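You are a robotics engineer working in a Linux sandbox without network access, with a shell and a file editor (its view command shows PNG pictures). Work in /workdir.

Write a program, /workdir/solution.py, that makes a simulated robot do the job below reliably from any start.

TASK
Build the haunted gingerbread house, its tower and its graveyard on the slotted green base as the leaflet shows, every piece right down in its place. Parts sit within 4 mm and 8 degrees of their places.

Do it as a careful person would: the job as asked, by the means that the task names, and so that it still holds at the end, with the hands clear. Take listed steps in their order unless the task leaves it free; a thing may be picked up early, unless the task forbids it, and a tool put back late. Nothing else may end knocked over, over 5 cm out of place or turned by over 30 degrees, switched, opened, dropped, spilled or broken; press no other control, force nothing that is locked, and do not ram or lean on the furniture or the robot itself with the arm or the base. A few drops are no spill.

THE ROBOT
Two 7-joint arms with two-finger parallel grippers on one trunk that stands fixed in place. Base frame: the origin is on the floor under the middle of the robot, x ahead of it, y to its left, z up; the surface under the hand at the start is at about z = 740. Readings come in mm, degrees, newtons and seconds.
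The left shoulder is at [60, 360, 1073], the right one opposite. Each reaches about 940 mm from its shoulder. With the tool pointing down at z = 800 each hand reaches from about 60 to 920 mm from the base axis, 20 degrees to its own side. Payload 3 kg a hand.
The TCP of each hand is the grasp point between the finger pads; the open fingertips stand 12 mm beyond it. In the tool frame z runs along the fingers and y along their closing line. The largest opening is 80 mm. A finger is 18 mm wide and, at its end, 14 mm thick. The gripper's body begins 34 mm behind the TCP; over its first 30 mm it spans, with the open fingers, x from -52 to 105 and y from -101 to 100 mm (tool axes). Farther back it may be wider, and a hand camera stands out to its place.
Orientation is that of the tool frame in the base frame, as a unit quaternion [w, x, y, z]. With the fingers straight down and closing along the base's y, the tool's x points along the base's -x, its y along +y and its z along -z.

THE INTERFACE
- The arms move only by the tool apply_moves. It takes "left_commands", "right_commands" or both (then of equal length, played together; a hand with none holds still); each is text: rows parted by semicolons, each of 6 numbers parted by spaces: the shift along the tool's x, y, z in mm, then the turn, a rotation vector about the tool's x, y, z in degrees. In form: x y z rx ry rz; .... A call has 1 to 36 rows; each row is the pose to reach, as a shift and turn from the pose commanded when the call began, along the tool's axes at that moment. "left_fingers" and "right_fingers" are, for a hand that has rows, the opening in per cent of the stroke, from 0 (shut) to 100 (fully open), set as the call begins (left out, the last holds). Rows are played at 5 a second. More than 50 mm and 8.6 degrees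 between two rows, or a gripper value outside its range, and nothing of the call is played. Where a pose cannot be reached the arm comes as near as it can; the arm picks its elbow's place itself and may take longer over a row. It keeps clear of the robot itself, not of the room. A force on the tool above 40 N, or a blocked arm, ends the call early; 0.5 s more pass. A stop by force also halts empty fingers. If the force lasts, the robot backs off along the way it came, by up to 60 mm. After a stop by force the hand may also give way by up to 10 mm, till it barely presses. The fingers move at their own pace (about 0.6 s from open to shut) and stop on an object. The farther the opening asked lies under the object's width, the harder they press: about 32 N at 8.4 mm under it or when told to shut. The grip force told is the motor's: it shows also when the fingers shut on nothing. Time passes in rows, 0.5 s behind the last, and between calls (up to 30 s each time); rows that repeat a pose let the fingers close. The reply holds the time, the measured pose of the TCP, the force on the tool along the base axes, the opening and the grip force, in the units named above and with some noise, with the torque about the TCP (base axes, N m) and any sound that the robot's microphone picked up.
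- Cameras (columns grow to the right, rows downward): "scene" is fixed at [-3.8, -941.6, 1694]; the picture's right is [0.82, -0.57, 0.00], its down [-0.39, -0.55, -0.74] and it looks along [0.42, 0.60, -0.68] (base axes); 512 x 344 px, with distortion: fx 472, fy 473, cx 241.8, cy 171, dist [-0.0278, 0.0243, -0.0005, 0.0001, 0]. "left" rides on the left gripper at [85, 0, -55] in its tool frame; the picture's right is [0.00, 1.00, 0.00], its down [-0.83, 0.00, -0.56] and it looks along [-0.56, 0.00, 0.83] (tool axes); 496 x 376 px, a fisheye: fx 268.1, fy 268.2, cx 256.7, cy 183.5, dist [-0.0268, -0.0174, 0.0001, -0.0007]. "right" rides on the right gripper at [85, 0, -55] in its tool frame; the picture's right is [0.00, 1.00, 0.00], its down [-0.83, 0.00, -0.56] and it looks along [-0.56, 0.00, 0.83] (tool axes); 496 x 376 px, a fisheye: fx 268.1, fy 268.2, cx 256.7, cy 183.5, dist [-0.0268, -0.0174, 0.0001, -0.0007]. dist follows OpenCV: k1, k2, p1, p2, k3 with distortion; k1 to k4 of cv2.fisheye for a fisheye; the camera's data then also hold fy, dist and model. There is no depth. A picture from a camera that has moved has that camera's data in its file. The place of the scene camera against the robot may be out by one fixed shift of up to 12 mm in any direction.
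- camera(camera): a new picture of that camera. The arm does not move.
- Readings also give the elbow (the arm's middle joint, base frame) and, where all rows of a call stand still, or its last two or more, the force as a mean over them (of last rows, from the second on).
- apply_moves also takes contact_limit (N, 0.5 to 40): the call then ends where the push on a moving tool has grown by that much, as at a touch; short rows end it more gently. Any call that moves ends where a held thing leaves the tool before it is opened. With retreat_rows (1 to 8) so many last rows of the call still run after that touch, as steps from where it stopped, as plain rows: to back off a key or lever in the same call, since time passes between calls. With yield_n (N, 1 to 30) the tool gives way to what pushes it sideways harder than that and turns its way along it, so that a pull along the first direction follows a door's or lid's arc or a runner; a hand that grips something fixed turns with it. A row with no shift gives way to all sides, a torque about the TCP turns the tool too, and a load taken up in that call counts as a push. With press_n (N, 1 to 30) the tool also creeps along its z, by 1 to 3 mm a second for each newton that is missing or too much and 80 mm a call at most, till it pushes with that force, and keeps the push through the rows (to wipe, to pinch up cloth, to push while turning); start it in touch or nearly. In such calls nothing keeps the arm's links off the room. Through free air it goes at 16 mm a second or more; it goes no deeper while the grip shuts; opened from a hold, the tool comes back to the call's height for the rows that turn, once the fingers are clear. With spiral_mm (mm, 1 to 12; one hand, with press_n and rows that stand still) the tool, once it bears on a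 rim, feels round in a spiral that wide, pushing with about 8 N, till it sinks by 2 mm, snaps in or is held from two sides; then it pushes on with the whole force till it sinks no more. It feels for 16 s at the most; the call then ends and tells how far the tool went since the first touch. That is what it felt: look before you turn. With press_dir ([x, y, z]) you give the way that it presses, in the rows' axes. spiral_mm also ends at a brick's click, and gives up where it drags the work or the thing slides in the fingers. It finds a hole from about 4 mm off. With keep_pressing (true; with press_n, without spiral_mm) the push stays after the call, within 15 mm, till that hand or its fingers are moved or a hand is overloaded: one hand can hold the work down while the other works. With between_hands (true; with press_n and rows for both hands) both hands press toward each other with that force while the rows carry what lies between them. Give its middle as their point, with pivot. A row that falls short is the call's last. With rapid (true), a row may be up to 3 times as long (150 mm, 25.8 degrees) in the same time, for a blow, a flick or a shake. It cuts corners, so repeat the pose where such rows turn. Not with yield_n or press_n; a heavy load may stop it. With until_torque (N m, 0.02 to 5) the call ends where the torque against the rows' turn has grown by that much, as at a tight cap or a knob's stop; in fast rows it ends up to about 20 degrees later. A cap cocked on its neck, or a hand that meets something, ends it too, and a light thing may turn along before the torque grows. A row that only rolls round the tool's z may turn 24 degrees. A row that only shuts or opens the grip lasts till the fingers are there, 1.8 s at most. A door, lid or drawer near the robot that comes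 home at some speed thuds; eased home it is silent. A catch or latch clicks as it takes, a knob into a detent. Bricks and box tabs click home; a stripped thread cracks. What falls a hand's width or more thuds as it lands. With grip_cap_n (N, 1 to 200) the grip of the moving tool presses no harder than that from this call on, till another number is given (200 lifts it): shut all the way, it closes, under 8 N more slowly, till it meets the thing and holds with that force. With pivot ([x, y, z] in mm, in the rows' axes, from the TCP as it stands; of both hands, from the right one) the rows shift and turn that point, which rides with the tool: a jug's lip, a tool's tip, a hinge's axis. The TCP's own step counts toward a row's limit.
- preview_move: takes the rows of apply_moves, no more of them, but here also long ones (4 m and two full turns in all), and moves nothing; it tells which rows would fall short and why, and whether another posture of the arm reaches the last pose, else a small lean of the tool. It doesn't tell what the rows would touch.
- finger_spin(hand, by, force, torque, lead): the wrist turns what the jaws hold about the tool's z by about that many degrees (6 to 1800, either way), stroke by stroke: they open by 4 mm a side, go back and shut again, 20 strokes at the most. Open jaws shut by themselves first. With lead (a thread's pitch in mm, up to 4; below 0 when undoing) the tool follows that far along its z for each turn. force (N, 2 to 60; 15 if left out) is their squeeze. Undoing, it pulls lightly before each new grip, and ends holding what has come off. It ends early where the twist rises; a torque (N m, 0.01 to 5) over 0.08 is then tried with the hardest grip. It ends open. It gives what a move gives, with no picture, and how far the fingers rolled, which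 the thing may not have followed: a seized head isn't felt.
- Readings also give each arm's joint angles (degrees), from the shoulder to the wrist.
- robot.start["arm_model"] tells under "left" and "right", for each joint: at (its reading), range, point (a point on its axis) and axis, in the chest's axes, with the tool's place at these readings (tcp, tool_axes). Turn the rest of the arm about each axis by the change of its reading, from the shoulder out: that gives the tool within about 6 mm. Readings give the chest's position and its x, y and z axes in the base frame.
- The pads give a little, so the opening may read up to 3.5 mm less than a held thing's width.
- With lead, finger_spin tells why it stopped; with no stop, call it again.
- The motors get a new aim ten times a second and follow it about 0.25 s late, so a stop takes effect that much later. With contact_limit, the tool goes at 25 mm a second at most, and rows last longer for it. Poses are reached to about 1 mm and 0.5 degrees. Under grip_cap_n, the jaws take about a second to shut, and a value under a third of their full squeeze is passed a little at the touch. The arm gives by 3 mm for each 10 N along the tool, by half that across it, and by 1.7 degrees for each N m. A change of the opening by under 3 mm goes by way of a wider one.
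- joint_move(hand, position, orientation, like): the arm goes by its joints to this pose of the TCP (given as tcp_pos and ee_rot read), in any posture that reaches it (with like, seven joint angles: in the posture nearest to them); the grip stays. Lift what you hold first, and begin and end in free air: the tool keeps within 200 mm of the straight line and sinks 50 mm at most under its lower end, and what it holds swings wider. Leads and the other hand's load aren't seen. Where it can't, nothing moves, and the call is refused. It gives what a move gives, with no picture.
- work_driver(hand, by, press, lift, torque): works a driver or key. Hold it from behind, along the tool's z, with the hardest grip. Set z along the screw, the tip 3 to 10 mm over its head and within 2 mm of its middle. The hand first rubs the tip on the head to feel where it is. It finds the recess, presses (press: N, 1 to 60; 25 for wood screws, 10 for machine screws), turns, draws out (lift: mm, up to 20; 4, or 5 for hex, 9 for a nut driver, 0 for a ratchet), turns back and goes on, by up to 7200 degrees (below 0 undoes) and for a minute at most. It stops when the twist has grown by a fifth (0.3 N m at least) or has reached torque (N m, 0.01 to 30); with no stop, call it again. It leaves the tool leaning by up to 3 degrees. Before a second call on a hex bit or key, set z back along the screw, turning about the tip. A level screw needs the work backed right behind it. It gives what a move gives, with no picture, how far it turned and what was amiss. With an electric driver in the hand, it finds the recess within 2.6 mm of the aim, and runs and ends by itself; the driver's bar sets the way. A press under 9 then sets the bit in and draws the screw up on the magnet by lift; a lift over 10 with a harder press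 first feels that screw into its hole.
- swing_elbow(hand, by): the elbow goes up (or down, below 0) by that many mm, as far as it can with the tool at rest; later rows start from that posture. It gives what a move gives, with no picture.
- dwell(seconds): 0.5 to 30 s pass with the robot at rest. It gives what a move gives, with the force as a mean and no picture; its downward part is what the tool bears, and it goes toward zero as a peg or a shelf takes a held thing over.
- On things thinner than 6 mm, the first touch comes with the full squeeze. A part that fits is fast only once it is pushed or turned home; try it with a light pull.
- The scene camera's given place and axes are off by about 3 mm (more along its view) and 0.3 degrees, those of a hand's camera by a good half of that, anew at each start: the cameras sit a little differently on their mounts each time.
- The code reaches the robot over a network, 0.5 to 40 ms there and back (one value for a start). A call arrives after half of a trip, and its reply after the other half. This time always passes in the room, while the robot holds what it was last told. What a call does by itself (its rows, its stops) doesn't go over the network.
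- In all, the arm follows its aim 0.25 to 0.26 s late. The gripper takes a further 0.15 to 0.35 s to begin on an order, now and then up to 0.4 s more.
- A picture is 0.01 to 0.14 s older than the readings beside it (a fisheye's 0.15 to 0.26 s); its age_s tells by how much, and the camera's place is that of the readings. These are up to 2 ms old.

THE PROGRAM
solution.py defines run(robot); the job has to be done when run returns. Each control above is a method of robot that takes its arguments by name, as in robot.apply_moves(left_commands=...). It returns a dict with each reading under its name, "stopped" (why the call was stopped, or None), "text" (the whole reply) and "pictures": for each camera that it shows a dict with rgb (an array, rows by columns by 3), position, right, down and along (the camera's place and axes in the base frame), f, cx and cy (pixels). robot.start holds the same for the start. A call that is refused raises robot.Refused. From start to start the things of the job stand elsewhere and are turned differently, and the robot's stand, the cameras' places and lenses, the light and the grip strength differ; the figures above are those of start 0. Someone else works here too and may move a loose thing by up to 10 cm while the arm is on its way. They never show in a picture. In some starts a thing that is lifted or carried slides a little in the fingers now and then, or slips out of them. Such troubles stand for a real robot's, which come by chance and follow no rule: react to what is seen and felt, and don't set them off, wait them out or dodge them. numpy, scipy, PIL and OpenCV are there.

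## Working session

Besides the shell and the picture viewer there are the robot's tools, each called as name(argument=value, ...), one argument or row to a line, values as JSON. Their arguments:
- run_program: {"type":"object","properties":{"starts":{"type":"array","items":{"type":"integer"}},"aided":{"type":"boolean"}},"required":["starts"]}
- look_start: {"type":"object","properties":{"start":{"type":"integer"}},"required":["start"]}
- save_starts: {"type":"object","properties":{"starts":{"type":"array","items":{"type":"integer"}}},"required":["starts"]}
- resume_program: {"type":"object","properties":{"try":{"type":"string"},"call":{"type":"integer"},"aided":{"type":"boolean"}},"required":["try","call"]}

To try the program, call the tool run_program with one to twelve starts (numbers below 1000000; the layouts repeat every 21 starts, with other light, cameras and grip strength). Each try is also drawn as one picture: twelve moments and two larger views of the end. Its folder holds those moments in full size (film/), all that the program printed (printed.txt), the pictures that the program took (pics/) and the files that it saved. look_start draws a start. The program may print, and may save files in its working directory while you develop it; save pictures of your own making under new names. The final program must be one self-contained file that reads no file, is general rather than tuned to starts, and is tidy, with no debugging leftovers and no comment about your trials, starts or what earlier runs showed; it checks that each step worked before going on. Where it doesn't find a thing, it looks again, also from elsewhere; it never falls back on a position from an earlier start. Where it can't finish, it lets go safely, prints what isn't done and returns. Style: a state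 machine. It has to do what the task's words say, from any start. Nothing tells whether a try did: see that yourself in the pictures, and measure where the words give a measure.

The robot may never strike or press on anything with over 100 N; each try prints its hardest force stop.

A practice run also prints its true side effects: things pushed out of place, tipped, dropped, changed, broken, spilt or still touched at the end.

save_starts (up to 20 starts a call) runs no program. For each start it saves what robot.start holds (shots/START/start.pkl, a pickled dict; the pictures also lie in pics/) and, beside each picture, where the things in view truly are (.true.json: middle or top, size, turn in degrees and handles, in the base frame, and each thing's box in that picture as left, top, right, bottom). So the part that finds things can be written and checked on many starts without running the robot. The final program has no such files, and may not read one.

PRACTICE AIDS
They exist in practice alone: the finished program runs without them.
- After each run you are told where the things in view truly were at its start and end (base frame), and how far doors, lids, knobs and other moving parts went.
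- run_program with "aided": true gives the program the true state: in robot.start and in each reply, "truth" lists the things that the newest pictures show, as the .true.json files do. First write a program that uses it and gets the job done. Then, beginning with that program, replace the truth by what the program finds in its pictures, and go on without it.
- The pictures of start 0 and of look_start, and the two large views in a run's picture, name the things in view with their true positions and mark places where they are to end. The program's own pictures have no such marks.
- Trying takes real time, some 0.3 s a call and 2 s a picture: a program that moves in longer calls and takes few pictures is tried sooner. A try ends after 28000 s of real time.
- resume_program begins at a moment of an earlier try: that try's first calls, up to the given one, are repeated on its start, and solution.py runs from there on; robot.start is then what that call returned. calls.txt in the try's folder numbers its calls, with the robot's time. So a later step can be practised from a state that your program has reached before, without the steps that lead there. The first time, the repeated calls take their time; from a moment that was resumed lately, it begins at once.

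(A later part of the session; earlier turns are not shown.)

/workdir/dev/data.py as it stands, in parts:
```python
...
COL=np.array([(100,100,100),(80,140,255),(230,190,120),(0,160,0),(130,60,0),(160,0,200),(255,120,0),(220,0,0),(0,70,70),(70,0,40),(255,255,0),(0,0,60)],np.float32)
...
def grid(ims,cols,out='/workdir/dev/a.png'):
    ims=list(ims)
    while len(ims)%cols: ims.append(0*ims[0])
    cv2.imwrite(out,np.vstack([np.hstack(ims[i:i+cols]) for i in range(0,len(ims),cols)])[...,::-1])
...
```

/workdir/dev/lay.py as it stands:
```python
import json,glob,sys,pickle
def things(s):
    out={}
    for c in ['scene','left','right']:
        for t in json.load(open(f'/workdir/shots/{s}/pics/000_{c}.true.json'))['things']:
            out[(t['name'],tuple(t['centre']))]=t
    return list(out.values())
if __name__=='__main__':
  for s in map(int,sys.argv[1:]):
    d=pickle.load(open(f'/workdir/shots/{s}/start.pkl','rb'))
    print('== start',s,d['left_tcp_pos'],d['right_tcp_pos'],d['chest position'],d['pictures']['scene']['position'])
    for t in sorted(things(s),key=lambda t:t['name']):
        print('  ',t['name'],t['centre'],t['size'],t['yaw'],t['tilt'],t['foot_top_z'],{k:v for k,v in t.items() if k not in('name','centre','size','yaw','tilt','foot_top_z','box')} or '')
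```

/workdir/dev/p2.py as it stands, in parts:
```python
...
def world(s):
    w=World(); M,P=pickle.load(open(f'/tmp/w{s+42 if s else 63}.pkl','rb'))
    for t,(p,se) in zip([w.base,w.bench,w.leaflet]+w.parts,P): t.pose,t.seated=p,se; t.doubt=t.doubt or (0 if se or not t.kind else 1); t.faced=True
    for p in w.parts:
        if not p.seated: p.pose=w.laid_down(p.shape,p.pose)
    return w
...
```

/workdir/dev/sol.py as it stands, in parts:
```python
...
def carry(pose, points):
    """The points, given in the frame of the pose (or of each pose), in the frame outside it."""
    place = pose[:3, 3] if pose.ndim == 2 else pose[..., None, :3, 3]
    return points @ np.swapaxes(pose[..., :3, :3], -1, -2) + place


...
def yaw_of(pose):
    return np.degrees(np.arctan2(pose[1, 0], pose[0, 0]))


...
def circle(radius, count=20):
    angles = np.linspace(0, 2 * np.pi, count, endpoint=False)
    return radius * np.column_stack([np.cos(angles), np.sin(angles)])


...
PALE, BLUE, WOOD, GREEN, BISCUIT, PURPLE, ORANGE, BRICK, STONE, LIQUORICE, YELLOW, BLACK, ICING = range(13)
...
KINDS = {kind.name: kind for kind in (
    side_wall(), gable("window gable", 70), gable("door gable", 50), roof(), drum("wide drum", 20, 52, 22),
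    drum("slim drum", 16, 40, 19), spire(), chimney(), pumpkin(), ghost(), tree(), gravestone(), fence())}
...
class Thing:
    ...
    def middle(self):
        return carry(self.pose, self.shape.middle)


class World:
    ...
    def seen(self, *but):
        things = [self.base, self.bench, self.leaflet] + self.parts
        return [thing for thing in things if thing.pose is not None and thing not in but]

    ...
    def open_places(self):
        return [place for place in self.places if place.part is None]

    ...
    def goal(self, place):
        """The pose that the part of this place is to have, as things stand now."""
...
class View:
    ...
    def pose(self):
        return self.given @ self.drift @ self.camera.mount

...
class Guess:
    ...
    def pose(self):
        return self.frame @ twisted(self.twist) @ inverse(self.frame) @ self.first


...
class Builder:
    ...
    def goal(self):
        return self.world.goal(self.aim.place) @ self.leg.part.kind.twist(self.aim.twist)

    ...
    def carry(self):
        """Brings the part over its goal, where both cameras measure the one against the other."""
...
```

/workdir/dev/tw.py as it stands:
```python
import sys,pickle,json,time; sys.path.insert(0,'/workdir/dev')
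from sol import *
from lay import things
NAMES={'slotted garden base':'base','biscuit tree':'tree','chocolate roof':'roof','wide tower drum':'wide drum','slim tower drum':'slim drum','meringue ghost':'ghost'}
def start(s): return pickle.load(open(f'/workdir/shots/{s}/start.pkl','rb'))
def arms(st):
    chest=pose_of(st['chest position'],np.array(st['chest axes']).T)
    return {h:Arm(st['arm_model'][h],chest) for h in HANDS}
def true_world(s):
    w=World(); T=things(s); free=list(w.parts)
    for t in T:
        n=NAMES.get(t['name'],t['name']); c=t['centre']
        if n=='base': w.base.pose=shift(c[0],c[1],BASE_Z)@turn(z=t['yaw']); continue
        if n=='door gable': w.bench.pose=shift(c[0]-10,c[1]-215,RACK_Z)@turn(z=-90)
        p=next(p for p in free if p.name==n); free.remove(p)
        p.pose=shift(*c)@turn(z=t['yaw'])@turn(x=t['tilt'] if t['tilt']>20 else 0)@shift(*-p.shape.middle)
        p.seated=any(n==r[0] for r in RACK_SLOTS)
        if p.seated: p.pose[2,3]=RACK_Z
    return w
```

```bash
cd /workdir/dev; cat src/90_builder.py; cat hooks.py build.py dg.sh rp.py ed.py
```

```text
# ----------------------------------------------------------------------------------------------
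# The job
# ----------------------------------------------------------------------------------------------

class State(Enum):
    SURVEY = auto()
    PLAN = auto()
    FIND = auto()
    PICK = auto()
    DRAW = auto()
    LIFT = auto()
    CARRY = auto()
    INSERT = auto()
    CHECK = auto()
    INSPECT = auto()
    RECOVER = auto()
    FINISH = auto()
    DONE = auto()


@dataclass
class Aim:
    """Where the part in the hand is to go: the place, its twist there, the arm's posture and the opening to let go."""
    place: Place
    twist: int
    joints: np.ndarray
    opening: float


# Where a part may wait to be measured, in the frame of its goal.
HOVERS = [(x, y, z) for z in (22, 36, 60, 100) for x, y in ((0, 0), (0, 8), (0, -8), (8, 0), (-8, 0))]
TOUCH, PRESS = 6.0, 9.0
PATIENCE, MOST_STEPS = 3, 90


class Builder:
    """The state machine. Each state is a method that returns the next one."""

    def __init__(self, robot):
        self.world = World()
        self.body = Body(robot, self.world)
        self.eyes = Eyes(self.body)
        self.leg = self.aim = self.origin = None
        self.path, self.early, self.counts = [], [], Counter()

    def run(self):
        state = State.SURVEY
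        while state is not State.DONE:
            if self.count(len(self.world.open_places())) > MOST_STEPS:
                state = State.FINISH
            try:
                state = getattr(self, state.name.lower())()
            except (Setback, self.body.robot.Refused) as setback:
                print(f"{state.name.lower()}: {setback}")
                state = State.DONE if state is State.FINISH else State.RECOVER
        for place in self.world.open_places():
            print(f"not done: step {place.step}, {place.kind}")

    def count(self, event):
        """Counts an event and returns how often it has now happened."""
        self.counts[event] += 1
        return self.counts[event]

    def survey(self):
        """Finds everything, and what has to be moved before the building can go on."""
        world, arms = self.world, self.body.arms
        self.eyes.survey((-40, 0, 40)[self.count("survey") % 3])
        self.path = base_path(world, arms) if world.places[1].part is None and self.counts["draw"] < 3 else []
        self.early = swept_parts(world, self.path) if self.path else shut_in(world, arms)
        return State.PLAN

    def plan(self):
        """Chooses the next leg: a part that is in the way, the base, or the leaflet's next part."""
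        world, arms = self.world, self.body.arms
        if not world.open_places():
            return State.INSPECT
        while self.early:
            part = self.early[0]
            self.leg = part.pose is not None and self.count(part) < 6 and leg_aside(world, arms, part)
            if self.leg:
                return State.PICK
            self.early.remove(part)
        if self.path and world.places[0].part:
            self.leg = handle_leg(world, arms, world.places[0], self.path)
            if self.leg:
                return State.PICK
            self.path = []
        self.leg = best_leg(world, arms, world.open_places()[0])
        if self.leg:
            return State.PICK
        return State.SURVEY if self.count(("no way", world.open_places()[0])) < 4 else State.FINISH

    def find(self):
        """Looks for a part that is not where it was thought to be."""
        part = self.leg.part
        self.world.reopen(part)
        if self.eyes.find_again(part):
            return State.PLAN
        part.pose = None
        return State.SURVEY

    def pick(self):
        """Checks from close by where the part is, and grips it."""
        body, leg = self.body, self.leg
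        hand, part, planned = leg.hand, leg.part, leg.part.pose
        hover = planned @ leg.grasp @ shift(z=-APPROACH)
        body.travel(hand, body.arms[hand].solve(hover[None], leg.joints[None])[0][0], leg.opening)
        if not self.eyes.confirm(part, self.eyes.look(hand)):
            return State.FIND
        distance, angle = apart(planned @ leg.grasp, part.pose @ leg.grasp)
        if distance > 5 or angle > 10:
            return State.PLAN
        tool = part.pose @ leg.grasp
        met = body.slide(hand, tool @ shift(z=-28), 15) or body.slide(hand, tool, 5, contact_limit=TOUCH)
        if not met:
            body.settle(hand, tool, 0.7)
            body.fingers(hand, 0)
        if met or not -5 < body.gap(hand) - leg.width < 3:
            print(f"pick: the fingers {'met something at' if met else 'did not close on'} the {part.name}")
            part.misgrips.append(tool)
            body.fingers(hand, leg.opening)
            body.slide(hand, hover, 15)
            return State.FIND
        offset = twisted(twist_of(inverse(tool) @ body.tool(hand)) * (1, 0, 1, 0, 1, 0))
        body.loads[hand], self.aim, self.counts["setback"] = (part, inverse(leg.grasp @ offset)), None, 0
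        return State.DRAW if self.path and leg.place.part is part else State.LIFT

    def draw(self):
        """Draws the base along its path by the side wall in the hand."""
        body, world, hand = self.body, self.world, self.leg.hand
        handle = inverse(world.base.pose) @ body.tool(hand)
        self.count("draw")
        stopped = body.play(hand, [pose @ handle for pose in self.path], contact_limit=20)
        reached = body.tool(hand) @ inverse(handle)
        world.put_ground(world.base, shift(*reached[:2, 3], BASE_Z) @ turn(z=yaw_of(reached)))
        self.let_go(self.leg.opening)
        world.reopen(self.leg.part)
        if stopped:
            print(f"draw: the base did not go all the way: {stopped}")
        return State.SURVEY

    def lift(self):
        """Lifts the gripped part clear."""
        body, hand, part = self.body, self.leg.hand, self.leg.part
        self.origin = Place(0, part.name, inverse(self.world.bench.pose) @ part.pose, "bench", part.seated)
        part.seated, part.doubt = False, 0
        body.play(hand, [shift(z=z) @ body.tool(hand) for z in (4, 10, 20, APPROACH)])
        self.keep_hold()
        return State.CARRY

    def holds(self):
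        """Whether the leg's part is in the fingers."""
        self.body.place_loads()
        return self.body.gap(self.leg.hand) > 3

    def keep_hold(self):
        if not self.holds():
            raise Setback(f"the {self.leg.part.name} has left the fingers")

    def goal(self):
        return self.world.goal(self.aim.place) @ self.leg.part.kind.twist(self.aim.twist)

    def take_aim(self):
        """Chooses where and how the part can be let go as it now sits in the fingers."""
        body, world, leg = self.body, self.world, self.leg
        (part, in_tool), arm, terrain = body.loads[leg.hand], body.arms[leg.hand], body.terrain()
        twists = np.arange(part.kind.sides)
        tools = np.array([[part.kind.twist(side) @ inverse(in_tool)] for side in twists])
        grasps = Grasps(tools, np.array([leg.width]), np.zeros(1))
        racks = [socket for socket in world.sockets(part) if socket.on == "bench"]
        racks.sort(key=lambda socket: socket.kind != part.name)
        for place in [leg.place] * (self.counts["setback"] < PATIENCE) + racks + [self.origin]:
            end = stances(terrain, arm, grasps, world.goal(place), place.socket)
            costs = end.put_cost[:, 0] + np.linalg.norm((end.joints[:, 0] - body.joints(leg.hand)) * JOINT_WEIGHTS, axis=1) / 150
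            if place is world.open_places()[0]:
                costs += heading_costs(part)
            if self.aim and self.aim.place is place:
                costs += 2 * np.array([apart(tool, body.tool(leg.hand))[1] > 9 for tool in end.tools[:, 0]])
            elif place is leg.place:
                costs += 1.5 * (twists != leg.twist)
            if costs.min() < np.inf:
                twist = costs.argmin()
                self.aim = Aim(place, twist, end.joints[twist, 0], end.put_opening[twist, 0])
                return
        raise Setback(f"there is nowhere to put the {part.name} as it is held")

    def hover_posture(self):
        """A posture that holds the part over its goal, with some room around it."""
        body, hand, goal = self.body, self.leg.hand, self.goal()
        level = turn(z=yaw_of(goal))[:3, :3]
        tools = np.array([shift(*(level @ hover)) @ goal @ inverse(body.loads[hand][1]) for hover in HOVERS])
        postures, strains = body.arms[hand].solve(tools, np.tile(self.aim.joints, (len(tools), 1)))
        rooms = body.room_along(hand, postures, body.terrain(), body.arms[OTHER[hand]].trunk, [self.leg.width])
        return postures[np.where(np.isfinite(strains), np.minimum(rooms, 5), -np.inf).argmax()]

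    def carry(self):
        """Brings the part over its goal, where both cameras measure the one against the other."""
        body, eyes, hand, part = self.body, self.eyes, self.leg.hand, self.leg.part
        self.take_aim()
        body.travel(hand, self.hover_posture())
        self.keep_hold()
        watcher = eyes.move_to_see([OTHER[hand]], part, [unit(part.middle - eyes.lens(hand)[:3, 3])])
        views = eyes.look(hand, *[watcher] * bool(watcher))
        self.keep_hold()
        ground, below = self.world.ground(self.aim.place), self.world.below(self.aim.place)
        if not eyes.follow_ground(ground, views):
            raise Setback(f"the {ground.name} is not where it was")
        if below and not eyes.confirm(below.part, views):
            if self.counts["setback"] >= PATIENCE - 1:
                self.world.reopen(below.part)
            raise Setback(f"the {below.kind} is not in its place")
        if not eyes.measure_load(hand, views):
            raise Setback(f"the {part.name} does not show in the fingers")
        self.take_aim()
        goal = self.goal()
        aside, angle = np.linalg.norm((goal - part.pose)[:2, 3]), apart(goal, part.pose)[1]
        return State.INSERT if aside < 14 and angle < 12 else State.CARRY

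    def insert(self):
        """Lowers the part until it touches; if it is not down yet, presses and feels for the socket."""
        body, hand, part, socket = self.body, self.leg.hand, self.leg.part, self.aim.place.socket
        tool = self.goal() @ inverse(body.loads[hand][1])
        hover, above = body.tool(hand), shift(z=PEG + 3) @ tool

        def height():
            return body.tool(hand)[2, 3] - tool[2, 3]

        def press(**options):
            down = body.tool(hand)[:3, :3].T @ -UP
            body.play(hand, [body.tool(hand)], press_n=PRESS, press_dir=down.round(4).tolist(), **options)

        stopped = body.slide(hand, shift(z=max(height(), PEG + 6)) @ tool, 5, contact_limit=TOUCH)
        stopped = stopped or body.slide(hand, above, 4, contact_limit=TOUCH)
        if not stopped:
            body.settle(hand, above, 0.3)
            body.slide(hand, shift(z=-4) @ tool, 2, contact_limit=TOUCH if socket else 3)
        self.keep_hold()
        if socket and PEG / 2 < height() < PEG + 4:
            press(spiral_mm=3)
        if socket and 2 < height() < PEG / 2:
            press()
        self.keep_hold()
        short = height()
        if short > PEG / 2:
            body.slide(hand, shift(z=hover[2, 3] - body.tool(hand)[2, 3]) @ body.tool(hand), 8)
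            raise Setback(f"the {part.name} stopped {short:.0f} mm short")
        self.let_go(self.aim.opening)
        part.seated = socket
        return State.CHECK

    def let_go(self, opening):
        body, hand = self.body, self.leg.hand
        body.fingers(hand, opening)
        body.loads[hand] = None
        body.play(hand, [body.tool(hand) @ shift(z=-back) for back in (4, 12, 24, APPROACH)])

    def check(self):
        """Looks whether the part that was let go sits right; only then is its place filled."""
        eyes, part, place = self.eyes, self.leg.part, self.aim.place
        self.early = [other for other in self.early if other is not part]
        if not place.socket:
            part.doubt = 2
            return State.PLAN
        views = eyes.look(*[hand for hand in HANDS if hand == self.leg.hand or not self.body.is_parked(hand)])
        eyes.follow_ground(self.world.ground(place), views)
        right = eyes.measure_seat(part, self.goal(), views)
        if right is None:
            return State.FIND
        if not right:
            print(f"check: the {part.name} does not sit right")
        elif place is self.world.open_places()[0] and place.kind == part.name and self.faces_right(part, place):
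            self.world.fill(place, part)
        return State.PLAN

    def faces_right(self, part, place):
        """Whether a part with one face looks the way that the leaflet shows, or can be turned no better."""
        if part.kind.faces > 1:
            return True
        part.faced = 0.0
        self.eyes.find_face(part, [])
        return part.faced < FACED or self.count("face") > 3 or apart(part.pose, self.world.goal(place))[1] < 6

    def inspect(self):
        """Looks the finished work over. A part that no longer sits right is placed again."""
        world, eyes, views = self.world, self.eyes, []
        for _ in range(3):
            views += eyes.look_closely(world.base, views, distances=(300, 380))
        eyes.follow_ground(world.base, views)
        for place in world.places[::-1]:
            part = place.part
            verdict = judge(views, part.shape, part.pose, world.seen(part))
            if verdict.edges > LIKELY or verdict.seen < 100 or world.bears(place):
                continue
            if not eyes.measure_seat(part, part.pose, views):
                print(f"inspect: the {part.name} no longer sits right")
                world.reopen(part)
        return State.PLAN if world.open_places() and self.count("inspect") < 3 else State.FINISH

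    def recover(self):
        """After a setback: goes on with the part if it is still held, else looks for it or at everything."""
        body = self.body
        body.rest()
        if not any(body.loads.values()):
            return State.SURVEY
        if self.holds() and self.count("setback") < 2 * PATIENCE:
            return State.CARRY
        part = self.leg.part
        self.set_down()
        part.pose, part.doubt = self.world.laid_down(part.shape, part.pose), 15
        return State.FIND

    def set_down(self):
        """Lowers what is still in the fingers until it touches, and lets go."""
        body, hand = self.body, self.leg.hand
        if self.holds():
            body.slide(hand, shift(z=-300) @ body.tool(hand), 5, contact_limit=3)
            body.place_loads()
            self.let_go(min(STROKE, body.gap(hand) + 10))
        else:
            body.loads[hand] = None
            body.fingers(hand, 12)

    def finish(self):
        """Lets go and takes the hands away."""
        if any(self.body.loads.values()):
            self.set_down()
        for hand in HANDS:
            self.body.park(hand)
        return State.DONE


def run(robot):
    Builder(robot).run()
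import time, pickle, resource, builtins, traceback
_T0=time.time(); _LOG=[]; _B=[None]; _LAST=[None]; _F=open('dbg.txt','w')
def _p(*a): builtins.print(*a,file=_F,flush=True)
def print(*a): _p('!!',*a); builtins.print(*a)
def _r(a,n=1): return np.round(np.asarray(a,float),n).tolist()
def _tw(a,b):
    d=inverse(a)@b; return _r(np.r_[d[:3,3],rotation_vector(d[:3,:3])])
def _wrap(cls,name,after):
    f=getattr(cls,name)
    def g(self,*a,**k):
        r=f(self,*a,**k); after(self,r,*a,**k); return r
    setattr(cls,name,g)
def _state(name):
    f=getattr(Builder,name)
    def g(self):
        c=time.process_time(); _B[0]=self
        try:
            r=f(self); _snap(self,r)
            if _STOP and _STOP(self,name,r): return State.DONE
            return r
        finally:
            l=self.leg
            _p(f"[{self.body.reading['clock']:.0f}s c{_N[0]} p{_N[1]} cpu{time.process_time()-c:.1f}] {name}"+(f" {l.part.name} {l.hand} cost {l.cost:.1f} w{l.width:.0f} lean {angle_between((l.part.pose@l.grasp)[:3,2],-UP):.0f} -> {l.place.on} {l.place.kind} step {l.place.step}" if l and name=='plan' and l.part.pose is not None else ''))
            w=self.world
            _LOG.append((name,_N[0],_N[1],[(t.pose,t.seated,t.faced,t.doubt) for t in [w.base,w.bench,w.leaflet]+w.parts],[w.parts.index(p.part) if p.part else None for p in w.places],{h:(c.mount,c.tints) for h,c in self.eyes.cameras.items()} if name=='survey' else None))
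            pickle.dump((_LOG,_V),open('log.pkl','wb'))
    setattr(Builder,name,g)
for _n in State:
    if _n is not State.DONE: _state(_n.name.lower())
_N=[0,0]; _V=[]; _RESUME=None; _STOP=None
class _Robot:
    def __init__(s,r): s.r=r; s.start=r.start; s.Refused=r.Refused
    def __getattr__(s,n):
        def g(**k):
            _N[0]+=1; _N[1]+=n=='camera'
            r=getattr(s.r,n)(**k)
            if n=='apply_moves' and (r['stopped'] or 'press_n' in k):
                h='left' if 'left_commands' in k else 'right'
                _p('      stop:',str(r['stopped'])[:70],'F',r[h+'_contact_force'],'spiral' if 'spiral_mm' in k else 'press' if 'press_n' in k else '',[v for q,v in r.items() if 'first touch' in q])
            if n=='apply_moves': _LAST[0]=k,r['text']
            snd=[(q,v) for q,v in r.items() if 'sound' in q or 'heard' in q]
            if snd: _p('      sound',snd)
            return r
        return g
def _look(self,r,*hands):
    b=self.body; w=self.world
    for h,v in zip(hands,r): _V.append((h,[(b.gap(x),b.tool(x)) for x in HANDS],[t.pose for t in [w.base,w.bench,w.leaflet]+w.parts],self.cameras[h].mount,{x:(w.parts.index(l[0]),l[1]) for x,l in b.loads.items() if l},v.drift))
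_wrap(Eyes,'look',_look)
_judge=judge; _last=[None,True]
def judge(views,shape,pose,others):
    v=_judge(views,shape,pose,others)
    if _last[0] is None or _last[1] or v.edges>_last[0].edges: _last[0]=v
    return v
_found=[None]
_wrap(Search,'near',lambda s,r,*a:_found.__setitem__(0,r) if _found[0] is None or r.worth>_found[0].worth else None)
_wrap(Search,'best',lambda s,r,*a:_found.__setitem__(0,r))
def _moved(cls,name,get):
    f=getattr(cls,name)
    def g(self,*a,**k):
        _found[0]=None; _last[:]=None,name!='measure_load'
        t=get(self,*a); p=None if t.pose is None else t.pose.copy(); r=f(self,*a,**k); q=t.pose; v=_found[0].verdict if _found[0] else _last[0]
        _p(f"    {name} {t.name} p{_N[1]}",r,_tw(p,q) if p is not None and q is not None and name!='search' else None if q is None else (_r(q[:3,3]),round(angle_between(q[:3,2],UP)),t.seated),f"e{v.edges:.2f} n{v.seen:.0f}" if v else '',f"w{_found[0].worth:.2f}" if _found[0] else '', f'faced {t.faced:.1f}' if t.faced else '')
        return r
    setattr(cls,name,g)
for _n in ('follow_ground','confirm','search','measure_seat','find_ground'): _moved(Eyes,_n,lambda s,t,*a:t)
_moved(Eyes,'measure_load',lambda s,h,*a:s.body.loads[h][0])
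def _short(self,r,hand,poses,*a,**k):
    if r=='the arm fell short': _p('      SHORT',_LAST[0][0],'\n',_LAST[0][1])
_wrap(Body,'play',_short)
_lg=Builder.let_go
def _let_go(self,o):
    h=self.leg.hand
    if self.aim: _p('    release',_tw(self.goal(),self.leg.part.pose),'F',self.body.reading[h+'_contact_force'],'gap',self.body.gap(h),'lean %.0f'%angle_between(self.body.tool(h)[:3,2],-UP))
    _lg(self,o)
Builder.let_go=_let_go
def run(robot):
    try:
        if _RESUME:
            b,st,n=_load(_RESUME[0],_RESUME[1],_Robot(robot),*_RESUME[2:]); _N[0]=n[0]; b.body.reading=robot.start
            def first(): del b.survey; return State[st]
            b.survey=first; b.run()
        else: Builder(_Robot(robot)).run()
    except Exception: _p(traceback.format_exc()); raise
    w=_B[0].world
    _p('final',[(p.name,_r(p.middle,0)) for p in w.parts if p.pose is not None])
    print('sim %.0f s, real %.0f s, cpu %.0f s, mem %.0f MB'%(_B[0].body.reading['clock'],time.time()-_T0,time.process_time(),resource.getrusage(0).ru_maxrss/1000))
import io, zlib
_FIXED={**{('k',n):k for n,k in KINDS.items()},**{('s',n):k.shape for n,k in KINDS.items()},('b',0):BASE,('b',1):BENCH,('b',2):LEAFLET}
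_IDS={id(v):k for k,v in _FIXED.items()}
class _Pk(pickle.Pickler):
    def persistent_id(s,o): return 'robot' if isinstance(o,_Robot) else _IDS.get(id(o))
def _snap(b,state):
    r=b.body.reading; b.body.reading={k:v for k,v in r.items() if k not in('pictures','arm_model')}
    f=io.BytesIO()
    class P(_Pk):
        def reducer_override(s,o):
            if type(o).__name__ in _CLASSES and type(o) is globals()[type(o).__name__]: return (_new,(type(o).__name__,),o.__dict__)
            return NotImplemented
        def persistent_id(s,o): return 'new' if o is _new else _Pk.persistent_id(s,o)
    P(f).dump((b,state.name,list(_N))); b.body.reading=r
    with open('snaps.pkl','ab') as g: pickle.dump((_N[0],state.name,zlib.compress(f.getvalue())),g)
_CLASSES=('Builder','World','Body','Eyes','Camera','Arm','Thing','Place','Leg','Aim')
def _new(n): return object.__new__(globals()[n])
def _load(folder,call,robot=None,state=None):
    g=open(f'/workdir/runs/{folder}/snaps.pkl','rb')
    while True:
        c,s,z=pickle.load(g)
        if c==call and state in (None,s): break
    class U(pickle.Unpickler):
        def persistent_load(s,k): return robot if k=='robot' else _new if k=='new' else _FIXED[tuple(k)]
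    return U(io.BytesIO(zlib.decompress(z))).load()
import glob,sys
src=''.join(open(f).read() for f in sorted(glob.glob('/workdir/dev/src/*.py'))).rstrip()+'\n'
open('/workdir/dev/sol.py','w').write(src)
if len(sys.argv)>1:
    extra=''.join('\n\n'+open(f'/workdir/dev/{a}.py').read() for a in sys.argv[1:] if a!='final')
    open('/workdir/solution.py','w').write(src+extra)
#!/bin/bash
# dg.sh folder from_time to_time : condensed log
awk -v a=$2 -v b=$3 '{buf=buf $0 "\n"} /^\[[0-9]+s/{t=substr($1,2)+0; if(t>=a&&t<=b) printf "%s",buf; buf=""}' /workdir/runs/$1/dbg.txt | grep -v "follow_ground .* True\|stop: stopped in row . (.* hand): the force on the tool changed\|\] lift\|find_ground .* True" | sed 's/-0\.0,/0,/g; s/ 0\.0,/ 0,/g; s/, /,/g; s/^ *//; s/ cpu[0-9.]*//; s/stopped in row/row/' | cut -c1-${4:-135}
from data import *
class Run:
    def __init__(s,n):
        s.d=sorted(glob.glob(f'/workdir/runs/*_start{n}' if isinstance(n,int) else f'/workdir/runs/{n}'))[-1]
        s.L,s.V=pickle.load(open(s.d+'/log.pkl','rb'))
        s.files=[f for f in sorted(glob.glob(s.d+'/pics/*.png')) if '/000_' not in f]
        s.cams={h:Camera() for h in HANDS}
        for l in s.L:
            if l[5]:
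                for h in HANDS: s.cams[h].mount,s.cams[h].tints=l[5][h][:2]
                break
    def view(s,p):
        "p counts from 1, as in the printed log"
        h,g,poses,mount,loads=s.V[p-1][:5]; t=s.cams[h].tints.copy()
        v=View(pic(s.files[p-1]),s.cams[h],[(gripper_shape(round(a)),T) for a,T in g]); v.hand=h; v.n=p; v.loads=loads; v.tools=dict(zip(HANDS,[T for a,T in g]))
        if len(s.V[p-1])>5: v.drift=s.V[p-1][5]
        if t.any(): s.cams[h].tints=t
        return v
    def world(s,p,after=True):
        "the world after the state that took picture p, or as it was when p was taken"
        w=World(); l=next(l for l in s.L if l[2]>=p) if after else [l for l in s.L if l[2]<p][-1]
        T=[w.base,w.bench,w.leaflet]+w.parts
        for t,x in zip(T,l[3]): t.pose,t.seated,t.faced,t.doubt=x
        if not after:
            for t,x in zip(T,s.V[p-1][2]): t.pose=x
            for h,(i,it) in s.V[p-1][4].items(): w.parts[i].pose=s.V[p-1][1][HANDS.index(h)][1]@it
        for pl,i in zip(w.places,l[4]): pl.part=None if i is None else w.parts[i]
        return w
    def show(s,ps,name=None,k=1,cols=3,m=1.5,after=True,n=330):
        ims=[]
        for p in ps:
            v=s.view(p); w=s.world(p,after)
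            if name:
                c=[q for q in w.seen() if q.name==name]; t=min(c,key=lambda q:min(np.linalg.norm(q.middle-T[:3,3]) for T in v.tools.values()))
                cc=v.pixels(t.middle); r=t.shape.radius*v.scale(t.middle)*m
                ims.append(text(cv2.resize(overlay(v,w.seen(),n/2/r,(cc[0]-r,cc[1]-r,cc[0]+r,cc[1]+r)),(n,n)),f'{p} {v.hand}'))
            else: ims.append(text(overlay(v,w.seen(),k),f'{p} {v.hand}'))
        grid(ims,cols)
if __name__=='__main__':
    a=sys.argv; R=Run(int(a[1]) if a[1].isdigit() else a[1]); ps=list(map(int,a[2].split(',')))
    R.show(ps,a[3].replace('_',' ') if len(a)>3 and a[3]!='-' else None,cols=min(len(ps),4 if len(a)>3 and a[3]!='-' else 3),after=len(a)<5)
def sub(f,a,b,n=1):
    f='/workdir/dev/src/'+f; s=open(f).read(); assert s.count(a)>=1,(f,a); assert n==0 or s.count(a)==n,(f,a,s.count(a)); open(f,'w').write(s.replace(a,b))
def cut(f,a,b,new):
    "replace from the start of a up to the start of b (None: end of file)"
    f='/workdir/dev/src/'+f; s=open(f).read(); i=s.index(a); j=len(s) if b is None else s.index(b,i+1); open(f,'w').write(s[:i]+new+s[j:])
```

```bash
cd /workdir/dev; ./dg.sh 016_start79 1200 1700 150 | head -70; grep -h -B3 -A1 "left the fingers\|sound" ../runs/01[56]*/dbg.txt ../runs/015*/printed.txt 2>/dev/null | cut -c1-170 | head -80
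```

```text
[1201s c666 p128] carry
!! carry: the left arm was stopped on its way: the arm fell short
[1202s c667 p128] recover
measure_load ghost p130 True [-0.1,1.2,1.4,5.0,0.2,0.0] e0.21 n215  faced 3.9
[1207s c672 p130] carry
measure_load ghost p132 True [0.2,-0.4,-0.9,-3.0,-0.7,-0.0] e0.54 n243  faced 3.9
[1235s c680 p132] carry
release [-0.2,0.1,1.6,0.4,-0.1,-0.2] F [0.2,0.7,0.4] gap 25.0 lean 77
[1245s c688 p132] insert
measure_seat ghost p134 True [-0.1,-0.4,-1.2,-0.3,0.1,-1.3] e0.64 n306 w0.96 faced 2.4
[1246s c691 p134] check
[1246s c691 p134] plan ghost right cost 0.8 w25 lean 15 -> base ghost step 7
confirm ghost p135 True [-0.4,0.1,0,-0.2,-0.1,-1.5] e0.78 n208 w1.10 faced 1.7
[1265s c699 p135] pick
measure_load ghost p137 True [0.2,0.3,0,0.1,-0.2,0.1] e0.77 n224  faced 1.7
[1280s c706 p137] carry
stop: None F [7.1,-1.6,8.5] spiral [[1.1,-0.9,-0.2]]
release [2.3,-0.1,1.5,0.4,-0.9,0.9] F [7.1,-1.6,8.5] gap 22.9 lean 16
[1307s c715 p137] insert
measure_seat ghost p139 True [-2.6,0,-1.0,-0.3,0.9,0.6] e0.77 n261 w0.99 faced 1.4
confirm ghost p140 True [0.3,0.4,0.1,-0.2,0,3.0] e0.60 n149 w0.78 faced 1.3
[1321s c723 p140] check
[1321s c723 p140] plan tree left cost 0.0 w7 lean 0 -> base tree step 7
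confirm tree p141 True [0.1,1.2,0,0.2,0.1,-0.2] e0.94 n618 w1.24 
[1332s c731 p141] pick
measure_load tree p143 True [1.7,0.9,-0.8,-0.1,-0.1,-0.0] e0.75 n739  
[1349s c738 p143] carry
release [0.1,0.9,-1.1,0,0,-0.2] F [-0.1,-1.1,-0.2] gap 6.7 lean 0
[1359s c746 p143] insert
measure_seat tree p145 True [-0.5,-0.5,1.0,-0.2,-0.2,0.1] e0.76 n752 w0.92 
[1360s c749 p145] check
[1360s c749 p145] plan gravestone left cost 1.0 w26 lean 30 -> base gravestone step 8
confirm gravestone p146 True [-0.3,0.1,0,-0.2,0,-0.2] e0.81 n108 w0.76 
[1383s c757 p146] pick
measure_load gravestone p148 True [0.2,0.7,0,0.4,-0.1,-0.2] e0.23 n178  
[1400s c764 p148] carry
release [0.1,-0.7,-0.2,0.3,0,-0.1] F [-0.3,0.2,0.7] gap 25.0 lean 30
[1410s c772 p148] insert
measure_seat gravestone p152 True [0.1,0.3,0.4,-0.1,0,-0.5] e0.69 n411 w0.62 
[1432s c782 p152] check
[1432s c782 p152] plan gravestone right cost 12.2 w31 lean 36 -> base gravestone step 8
confirm gravestone p153 True [-1.0,-0.9,0,0.2,-0.1,0.1] e0.95 n173 w0.90 
!! pick: the fingers met something at the gravestone
[1459s c789 p153] pick
search gravestone p155 False None e0.27 n148 w0.25 
[1480s c798 p155] find
confirm fence p164 True [-0.2,-0.3,0,-0.2,0,-0.4] e0.54 n418 w0.65 
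confirm fence p164 True [-0.6,0.2,0,0.1,0,-0.2] e0.73 n1201 w1.02 
confirm gravestone p164 True [0.2,-0.4,0,0.3,0,0.0] e0.79 n293 w0.84 
confirm gravestone p164 True [0.0,-0.5,0,0.2,0,0.2] e0.78 n245 w0.82 
[1536s c828 p164] survey
[1536s c828 p164] plan gravestone right cost 13.7 w31 lean 36 -> base gravestone step 8
confirm gravestone p165 True [-1.2,-1.0,0,0.2,-0.1,0.3] e0.94 n168 w0.86 
[1564s c837 p165] pick
stop: row 4 (right hand): the held thing left the tool; the comma F [-0.3,0.1,-0.1]  []
!! lift: the gravestone has left the fingers
[1568s c840 p165] recover
search gravestone p167 False None e0.17 n54 w0.26 
[1579s c846 p167] find
confirm fence p176 True [0.1,0.8,0,0.2,0,-0.0] e0.64 n669 w0.81 
confirm fence p176 True [0.3,-0.3,0,-0.6,0.2,0.4] e0.68 n522 w0.91 
confirm gravestone p176 True [-0.1,0.4,0,-0.2,0,0.1] e0.89 n217 w0.86 
confirm gravestone p176 True [0.0,-0.2,0,0,0,0.1] e0.85 n147 w0.78 
[1635s c876 p176] survey
[1635s c876 p176] plan gravestone right cost 13.6 w31 lean 36 -> base gravestone step 8
confirm gravestone p177 True [-1.4,-1.3,-0.1,0.5,-0.2,0.2] e0.95 n166 w0.88 
!! pick: the fingers met something at the gravestone
[1662s c883 p177] pick
search gravestone p179 False None e0.33 n58 w0.35 
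[1673s c889 p179] find
[210s c96 p27 cpu0.3] pick
[211s c97 p27 cpu0.0] lift
      stop: stopped in row 16 (left hand): the held thing left the tool; the comma F [-0.5, -0.4, 0.6]  []
      sound [('heard', 'thud')]
[219s c99 p27 cpu0.8] carry
--
[1564s c837 p165 cpu0.3] pick
      stop: stopped in row 4 (right hand): the held thing left the tool; the comma F [-0.3, 0.1, -0.1]  []
[1566s c838 p165 cpu0.0] lift
!! lift: the gravestone has left the fingers
[1568s c840 p165 cpu0.0] recover
--
[1822s c958 p195 cpu0.4] pick
      stop: stopped in row 4 (right hand): the held thing left the tool; the comma F [1.4, 0.7, 4.2]  []
[1824s c959 p195 cpu0.0] lift
!! lift: the gravestone has left the fingers
[1826s c961 p195 cpu0.0] recover
--
[2137s c1105 p232 cpu0.3] pick
      stop: stopped in row 4 (right hand): the held thing left the tool; the comma F [-1.2, 0.7, 3.5]  []
[2138s c1106 p232 cpu0.0] lift
!! lift: the gravestone has left the fingers
[2141s c1108 p232 cpu0.0] recover
--
[2228s c1154 p244 cpu0.3] pick
      stop: stopped in row 4 (right hand): the held thing left the tool; the comma F [1.4, -1.5, 7.7]  []
[2229s c1155 p244 cpu0.0] lift
!! lift: the gravestone has left the fingers
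[2232s c1157 p244 cpu0.0] recover
--
[2322s c1200 p256 cpu0.3] pick
      stop: stopped in row 4 (right hand): the held thing left the tool; the comma F [-1.0, 1.1, 6.1]  []
[2323s c1201 p256 cpu0.0] lift
!! lift: the gravestone has left the fingers
[2326s c1203 p256 cpu0.0] recover
--
[2435s c1255 p270 cpu0.2] pick
      stop: stopped in row 4 (right hand): the held thing left the tool; the comma F [0.2, 0.8, 3.5]  []
[2436s c1256 p270 cpu0.0] lift
!! lift: the gravestone has left the fingers
[2439s c1258 p270 cpu0.0] recover
--
[186s c110 p28 cpu1.3] plan window gable left cost 0.0 w7 lean 0 -> base window gable step 2
    confirm window gable True [-0.3, -0.0, -0.0, -0.4, 0.1, 0.7] e0.99 n347 
[198s c118 p29 cpu0.2] pick
pick: the window gable has left the fingers
[199s c119 p29 cpu0.0] recover
```

```bash
cd /workdir/dev; cat data.py p2.py rt.py; ls ../runs/016_start73; head -c 1500 ../runs/016_start73/calls.txt
```

```text
from tw import *
import glob
def pic(f):
    p=json.load(open(f.replace('.png','.json'))); p['rgb']=cv2.imread(f)[...,::-1].copy(); return p
def survey(s):
    d=glob.glob(f'/workdir/runs/01[23]_start{s}')[0]
    cams={h:Camera() for h in HANDS}; V=[]
    for f in sorted(glob.glob(d+'/pics/*.png')):
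        if 'scene' in f: continue
        h=f.split('_')[-1][:-4]; p=pic(f)
        T=pose_of(p['position'],np.array([p['right'],p['down'],p['along']]).T)@inverse(LENS)
        v=View(p,cams[h],[(gripper_shape(80),T)]); v.file=f; v.hand=h; V.append(v)
    return V
def labels(v,w,step=2):
    "solid colour id per pixel, thing index"
    g=np.stack(np.meshgrid(np.arange(0,496,step),np.arange(0,376,step)),-1); rays=v.rays(g.reshape(-1,2).astype(float))
    depth=np.where(rays[:,2]<0,(TABLE_Z-v.eye[2])/np.minimum(rays[:,2],-1e-6),np.inf)
    P=carry(inverse(w.bench.pose),v.eye+rays*np.minimum(depth,5000)[:,None]); lab=np.where((np.abs(P[:,0])<520)&(P[:,1]>-195)&(P[:,1]<185),PALE,-1)
    for t in w.seen():
        e,r=carry(inverse(t.pose),v.eye),rays@t.pose[:3,:3]
        near=np.nonzero(np.linalg.norm(np.cross(r,t.shape.middle-e),axis=1)<t.shape.radius)[0]
        if not len(near): continue
        for so in t.shape.solids:
            d=so.entry(e,r[near]); m=d<depth[near]; depth[near[m]]=d[m]; lab[near[m]]=so.colour if not getattr(t,'skip',0) else -1
    for sh,T in v.grippers: lab[sh.entry(T,v.eye,rays)<depth]=-1
    lab[np.linalg.norm(g.reshape(-1,2)-v.centre,axis=1)>245]=-1
    return lab.reshape(g.shape[:2])

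def rays(v,pixels):
    flat=(pixels-v.centre)/v.focal; angle=bent=np.maximum(np.linalg.norm(flat,axis=-1,keepdims=True),1e-9)
    for _ in range(8): angle=np.minimum(bent/np.polyval(v.bend,angle**2),1.4)
    return np.concatenate([flat/bent*np.sin(angle),np.cos(angle)],-1)@v.pose[:3,:3].T
View.rays=rays
COL=np.array([(100,100,100),(80,140,255),(230,190,120),(0,160,0),(130,60,0),(160,0,200),(255,120,0),(220,0,0),(0,70,70),(70,0,40),(255,255,0),(0,0,60)],np.float32)
def classes(v): return np.einsum('cij,ck->ijk',v.chances,COL).clip(0,255).astype(np.uint8)
def overlay(v,things,k=1,box=None,others=None):
    im=(255*(v.rgb/255)**.75).astype(np.uint8); x0,y0,x1,y1=box or (0,0,496,376)
    im=cv2.warpAffine(im,np.array([[k,0,-k*x0],[0,k,-k*y0]],float),(int(k*(x1-x0)),int(k*(y1-y0))),flags=cv2.INTER_CUBIC)
    for t in things:
        e,px,o=visible_outline(v,t.shape,t.pose,[a for a in (others or things) if a is not t])
        for p in px: cv2.circle(im,(int(round((p[0]-x0)*k*8)),int(round((p[1]-y0)*k*8))),5 if k<2 else 8,(0,255,255),-1,cv2.LINE_AA,3)
    return im[::-1,::-1]
def crop(v,t,things,n=200,m=1.25):
    c=v.pixels(t.middle); r=t.shape.radius*v.scale(t.middle)*m
    return cv2.resize(overlay(v,[t],n/2/r,(c[0]-r,c[1]-r,c[0]+r,c[1]+r),things),(n,n))
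def grid(ims,cols,out='/workdir/dev/a.png'):
    ims=list(ims)
    while len(ims)%cols: ims.append(0*ims[0])
    cv2.imwrite(out,np.vstack([np.hstack(ims[i:i+cols]) for i in range(0,len(ims),cols)])[...,::-1])
def text(im,t):
    im=np.ascontiguousarray(im); cv2.putText(im,t,(3,13),0,.42,(255,255,0),1); return im
def load(d,sel=None):
    cams={h:Camera() for h in HANDS}; V=[]
    for f in sorted(glob.glob(d+'/pics/*.png')):
        if 'scene' in f: continue
        h=f.split('_')[-1][:-4]; p=pic(f)
        T=pose_of(p['position'],np.array([p['right'],p['down'],p['along']]).T)@inverse(LENS)
        v=View(p,cams[h],[(gripper_shape(80),T)]); v.file=f; v.hand=h; v.n=int(f.split('/')[-1][:3]); V.append(v)
    return V
def staged(s):
    V=survey(s); w=World(); M,P=pickle.load(open(f'/tmp/w{s}.pkl','rb'))
    V[0].camera.mount,V[1].camera.mount=M
    for t,(p,se) in zip([w.base,w.bench,w.leaflet]+w.parts,P): t.pose,t.seated=p,se
    return V,w
def part(w,n): return next(p for p in w.parts if p.name==n)
def raw(v,c,r,n):
    c,r=v.pixels(c),r*v.scale(c); return cv2.resize(overlay(v,[],n/2/r,(c[0]-r,c[1]-r,c[0]+r,c[1]+r)),(n,n))
from data import *
def world(s):
    w=World(); M,P=pickle.load(open(f'/tmp/w{s+42 if s else 63}.pkl','rb'))
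    for t,(p,se) in zip([w.base,w.bench,w.leaflet]+w.parts,P): t.pose,t.seated=p,se; t.doubt=t.doubt or (0 if se or not t.kind else 1); t.faced=True
    for p in w.parts:
        if not p.seated: p.pose=w.laid_down(p.shape,p.pose)
    return w
def do(w,leg):
    p=leg.part; p.pose=w.goal(leg.place)@p.kind.twist(leg.twist); p.seated=leg.place.socket; p.doubt=0
    return f"{p.name[:4]}:{leg.hand[0]}{leg.cost:.0f}"
if __name__=='__main__':
  for s in map(int,sys.argv[1:]):
    w=world(s); A=arms(start(s)); t0=time.time(); out=[]
    g=better_base_pose(w,A); out.append('%.0fs'%(time.time()-t0))
    if g is not None:
        path=base_path(w,g); sw=swept_parts(w,path)
        T=Terrain([w.bench,w.leaflet])
        out.append(f"BASE {carry(inverse(w.bench.pose),g[:3,3]).round()} n{len(path)} room {T.room(carry(np.array(path),BASE_RIM)).min()} swept {[p.name for p in sw]} {time.time()-t0:.0f}s")
        for p in sw:
            l=leg_aside(w,A,p); out.append('early '+(do(w,l) if l else 'NONE'))
        w.put_ground(w.base,g)
    for p in shut_in(w,A):
        l=leg_aside(w,A,p); out.append('shut '+(do(w,l) if l else 'NONE'))
    out.append('%.0fs'%(time.time()-t0))
    for pl in w.places:
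        for n in range(4):
            l=best_leg(w,A,pl)
            if l is None: out.append('**NONE '+pl.kind); p=w.spare_parts(pl.kind)[0]; p.pose=w.goal(pl); pl.part=p; break
            r=do(w,l)
            if l.place is pl and heading_costs(l.part)[l.twist]<10:
                pl.part=l.part
                if l.cost>3 or n: out.append(r+('(head)' if heading_costs(l.part)[l.twist] else ''))
                break
            out.append(r+'>'+(l.place.on if l.place.socket else 'lie%.0f'%angle_between(l.place.pose[:3,2],UP)))
    print(s,f'{time.time()-t0:.0f}s',' '.join(out),flush=True)
from rp import *
def body_at(R,p,w,s):
    class Rb: pass
    rb=Rb(); rb.start=dict(start(s%21)); b=Body(rb,w)
    for h,(g,T) in zip(HANDS,R.V[p-1][1]):
        q=Rotation.from_matrix(T[:3,:3]).as_quat(); b.reading[h+'_ee_rot']=[q[3],*q[:3]]; b.reading[h+'_tcp_pos']=T[:3,3]; b.reading[h+'_finger_gap']=g
        b.reading[h+'_joint angles']=b.arms[h].solve(T[None])[0][0]
    return b
if __name__=='__main__':
    R=Run(70); w=R.world(40); b=body_at(R,40,w,70); leg=best_leg(w,b.arms,w.open_places()[0]); h=leg.hand
    hover=leg.part.pose@leg.grasp@shift(z=-APPROACH); goal=b.arms[h].solve(hover[None],leg.joints[None])[0][0]
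    P=[]; b.play=lambda hand,poses,o=None: P.extend(poses); b.travel(h,goal,leg.opening)
    T=b.terrain(); print(leg.opening,b.gap(h),b.joints(h).round(),goal.round())
    for i,t in enumerate(P): print(i+1,t[:3,3].round(),'lean %.0f'%angle_between(t[:3,2],-UP),'yaw %.0f'%yaw_of(t),[T.finger_room(t[None],g)[0].round() for g in (80,50,25)],T.room(carry(t,PALM_SKIN)).round())
calls.txt
dbg.txt
film
film.png
log.pkl
pics
printed.txt
solution.py
1 1.1 s dwell
2 1.1 s camera
3 1.1 s camera
4 4.0 s apply_moves
5 5.0 s dwell
6 5.1 s camera
7 7.7 s apply_moves
8 8.7 s dwell
9 8.8 s camera
10 10.7 s apply_moves
11 11.7 s dwell
12 11.7 s camera
13 16.8 s apply_moves
14 17.8 s dwell
15 17.8 s camera
16 20.1 s apply_moves
17 25.2 s apply_moves
18 26.3 s dwell
19 26.3 s camera
20 29.7 s apply_moves
21 33.5 s apply_moves
22 34.5 s dwell
23 34.5 s camera
24 38.1 s apply_moves
25 39.1 s dwell
26 39.1 s camera
27 41.7 s apply_moves
28 42.7 s dwell
29 42.8 s camera
30 46.5 s apply_moves
31 47.5 s dwell
32 47.6 s camera
33 53.5 s apply_moves
34 54.6 s dwell
35 54.6 s camera
36 59.6 s apply_moves
37 83.2 s apply_moves
38 83.9 s apply_moves
39 84.9 s dwell
40 85.0 s camera
41 91.1 s apply_moves
42 92.2 s dwell
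43 92.2 s camera
44 98.0 s apply_moves
45 99.0 s dwell
46 99.0 s camera
47 108.4 s apply_moves
48 114.0 s apply_moves
49 115.0 s dwell
50 115.0 s camera
51 119.0 s apply_moves
52 120.1 s dwell
53 120.1 s camera
54 123.7 s apply_moves
55 124.8 s dwell
56 124.8 s camera
57 129.8 s apply_moves
58 130.9 s dwell
59 130.9 s camera
60 155.8 s apply_moves
61 157.5 s apply_moves
62 158.5 s dwell
63 158.6 s camera
64 159.4 s apply_moves
65 161.2 s apply_moves
66 163.0 s apply_moves
67 164.3 s apply_moves
68 168.5 s apply_moves
69 170.0 s apply_moves
70 171.1 s dwell
71 173.3 s apply_moves
72 174.3 s apply_moves
73 175.4 s dwell
74 176.8 s apply_moves
75 177.9 s apply_moves
76 178.9 s dwell
77 183.4 s apply_moves
78 186.7 s apply_moves
79
```

```bash
cd /workdir/dev; for s in 67 71 79; do echo "== $s"; grep "\] plan\|^!!" ../runs/016_start$s/dbg.txt | sed 's/ cpu[0-9.]*//; s/ c[0-9]* / /' | awk 'NR<=34' | grep -v "cost [01]\.. .*step [2-9]" | cut -c1-110; done; cat tw.py
```

```text
== 67
[132s p19] plan spire right cost 1.3 w42 lean 30 -> bench spire step 0
!! pick: the right arm was stopped on its way: the arm fell short
[720s p95] plan
[788s p105] plan
[846s p114] plan
[910s p124] plan
!! not done: step 7, pumpkin
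!! not done: step 7, ghost
!! not done: step 7, tree
!! not done: step 8, gravestone
!! not done: step 8, gravestone
!! not done: step 8, gravestone
!! not done: step 9, fence
!! not done: step 9, fence
!! sim 910 s, real 1190 s, 178 s, mem 359 MB
== 71
[179s p24] plan side wall left cost 2.4 w7 lean 20 -> base side wall step 2
!! carry: the right arm was stopped on its way: the arm fell short
!! carry: the right arm was stopped on its way: the arm fell short
!! carry: the right arm was stopped on its way: the arm fell short
!! pick: the right arm was stopped on its way: the arm fell short
[606s p79] plan pumpkin right cost 2.3 w29 lean 45 -> base pumpkin step 7
!! pick: the right arm was stopped on its way: the arm fell short
[678s p89] plan pumpkin right cost 2.2 w29 lean 45 -> base pumpkin step 7
[726s p94] plan
[807s p104] plan
[878s p114] plan
[950s p124] plan
!! not done: step 7, ghost
!! not done: step 7, tree
!! not done: step 8, gravestone
!! not done: step 8, gravestone
!! not done: step 8, gravestone
!! not done: step 9, fence
!! not done: step 9, fence
!! sim 950 s, real 1217 s, 194 s, mem 363 MB
== 79
[101s p18] plan slim drum right cost 0.2 w32 lean 2 -> bench slim drum step 0
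[168s p21] plan pumpkin right cost 0.3 w29 lean 0 -> bench wide drum step 0
!! carry: the right arm was stopped on its way: the arm fell short
!! carry: the right arm was stopped on its way: the arm fell short
!! carry: the right arm was stopped on its way: the arm fell short
[291s p36] plan side wall left cost 3.9 w61 lean 10 -> base side wall step 2
[586s p73] plan wide drum right cost 3.6 w40 lean 15 -> bench pumpkin step 0
!! carry: the left arm was stopped on its way: the arm fell short
!! carry: the left arm was stopped on its way: the arm fell short
!! carry: the left arm was stopped on its way: the arm fell short
[649s p78] plan wide drum right cost 3.5 w40 lean 0 -> bench pumpkin step 0
[744s p88] plan slim drum right cost 11.7 w32 lean 14 -> bench slim drum step 0
!! carry: the left arm was stopped on its way: the arm fell short
!! carry: the left arm was stopped on its way: the arm fell short
!! carry: the left arm was stopped on its way: the arm fell short
[821s p91] plan slim drum right cost 11.9 w32 lean 12 -> bench slim drum step 0
!! carry: the left arm was stopped on its way: the arm fell short
!! carry: the left arm was stopped on its way: the arm fell short
!! carry: the left arm was stopped on its way: the arm fell short
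!! carry: there is nowhere to put the slim drum as it is held
!! carry: there is nowhere to put the slim drum as it is held
!! carry: there is nowhere to put the slim drum as it is held
[898s p98] plan slim drum right cost 14.2 w32 lean 19 -> bench slim drum step 0
[946s p101] plan slim drum right cost 2.0 w32 lean 45 -> wide drum slim drum step 5
[1063s p115] plan chimney right cost 4.0 w22 lean 15 -> roof chimney step 6
import sys,pickle,json,time; sys.path.insert(0,'/workdir/dev')
from sol import *
from lay import things
NAMES={'slotted garden base':'base','biscuit tree':'tree','chocolate roof':'roof','wide tower drum':'wide drum','slim tower drum':'slim drum','meringue ghost':'ghost'}
def start(s): return pickle.load(open(f'/workdir/shots/{s}/start.pkl','rb'))
def arms(st):
    chest=pose_of(st['chest position'],np.array(st['chest axes']).T)
    return {h:Arm(st['arm_model'][h],chest) for h in HANDS}
def true_world(s):
    w=World(); T=things(s); free=list(w.parts)
    for t in T:
        n=NAMES.get(t['name'],t['name']); c=t['centre']
        if n=='base': w.base.pose=shift(c[0],c[1],BASE_Z)@turn(z=t['yaw']); continue
        if n=='door gable': w.bench.pose=shift(c[0]-10,c[1]-215,RACK_Z)@turn(z=-90)
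        p=next(p for p in free if p.name==n); free.remove(p)
        p.pose=shift(*c)@turn(z=t['yaw'])@turn(x=t['tilt'] if t['tilt']>20 else 0)@shift(*-p.shape.middle)
        p.seated=any(n==r[0] for r in RACK_SLOTS)
        if p.seated: p.pose[2,3]=RACK_Z
    return w
```

```bash
cd /workdir/dev; export OMP_NUM_THREADS=1; ls /tmp/w*.pkl | wc -l; mkdir -p worlds; cp /tmp/w*.pkl worlds/; sed -i "s#/tmp/w{#/workdir/dev/worlds/w{#" p2.py data.py
cat > top.py <<'E'
from p2 import *
def top(w,k=0.42,t=''):
    im=np.full((int(620*k),int(1000*k),3),255,np.uint8); o=w.bench.pose[:2,3]
    def px(p): return np.column_stack([(o[1]-p[:,1]+500)*k,(o[0]-p[:,0]+340)*k]).round().astype(np.int32)
    for th in sorted(w.seen(),key=lambda t:(t.kind is not None,t is not w.bench,t.middle[2])):
        for so in th.shape.solids:
            c=carry(th.pose,so.corners)
            cv2.fillConvexPoly(im,cv2.convexHull(px(c)),tuple(int(x) for x in (COL[so.colour] if so.colour not in(BLUE,GREEN) else (200,220,255) if so.colour==BLUE else (120,210,120))))
    for pl in w.open_places():
        g=w.goal(pl); cv2.polylines(im,[cv2.convexHull(px(carry(g,KINDS[pl.kind].shape.corners)))],True,(0,0,0),1)
    for y in (360,0,-360): cv2.circle(im,(int((o[1]-y+500)*k),im.shape[0]-4),4,(255,0,0),-1)
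    cv2.putText(im,t,(3,13),0,.45,(200,0,0),1); return im
if __name__=='__main__':
    ims=[]
    for s in range(21):
        w=world(s); ims.append(top(w,0.36,f'{s}: {w.bench.pose[:2,3].round()} b{yaw_of(w.base.pose):.0f}'))
    grid(ims,4)
E
python top.py
```

```text
21
```

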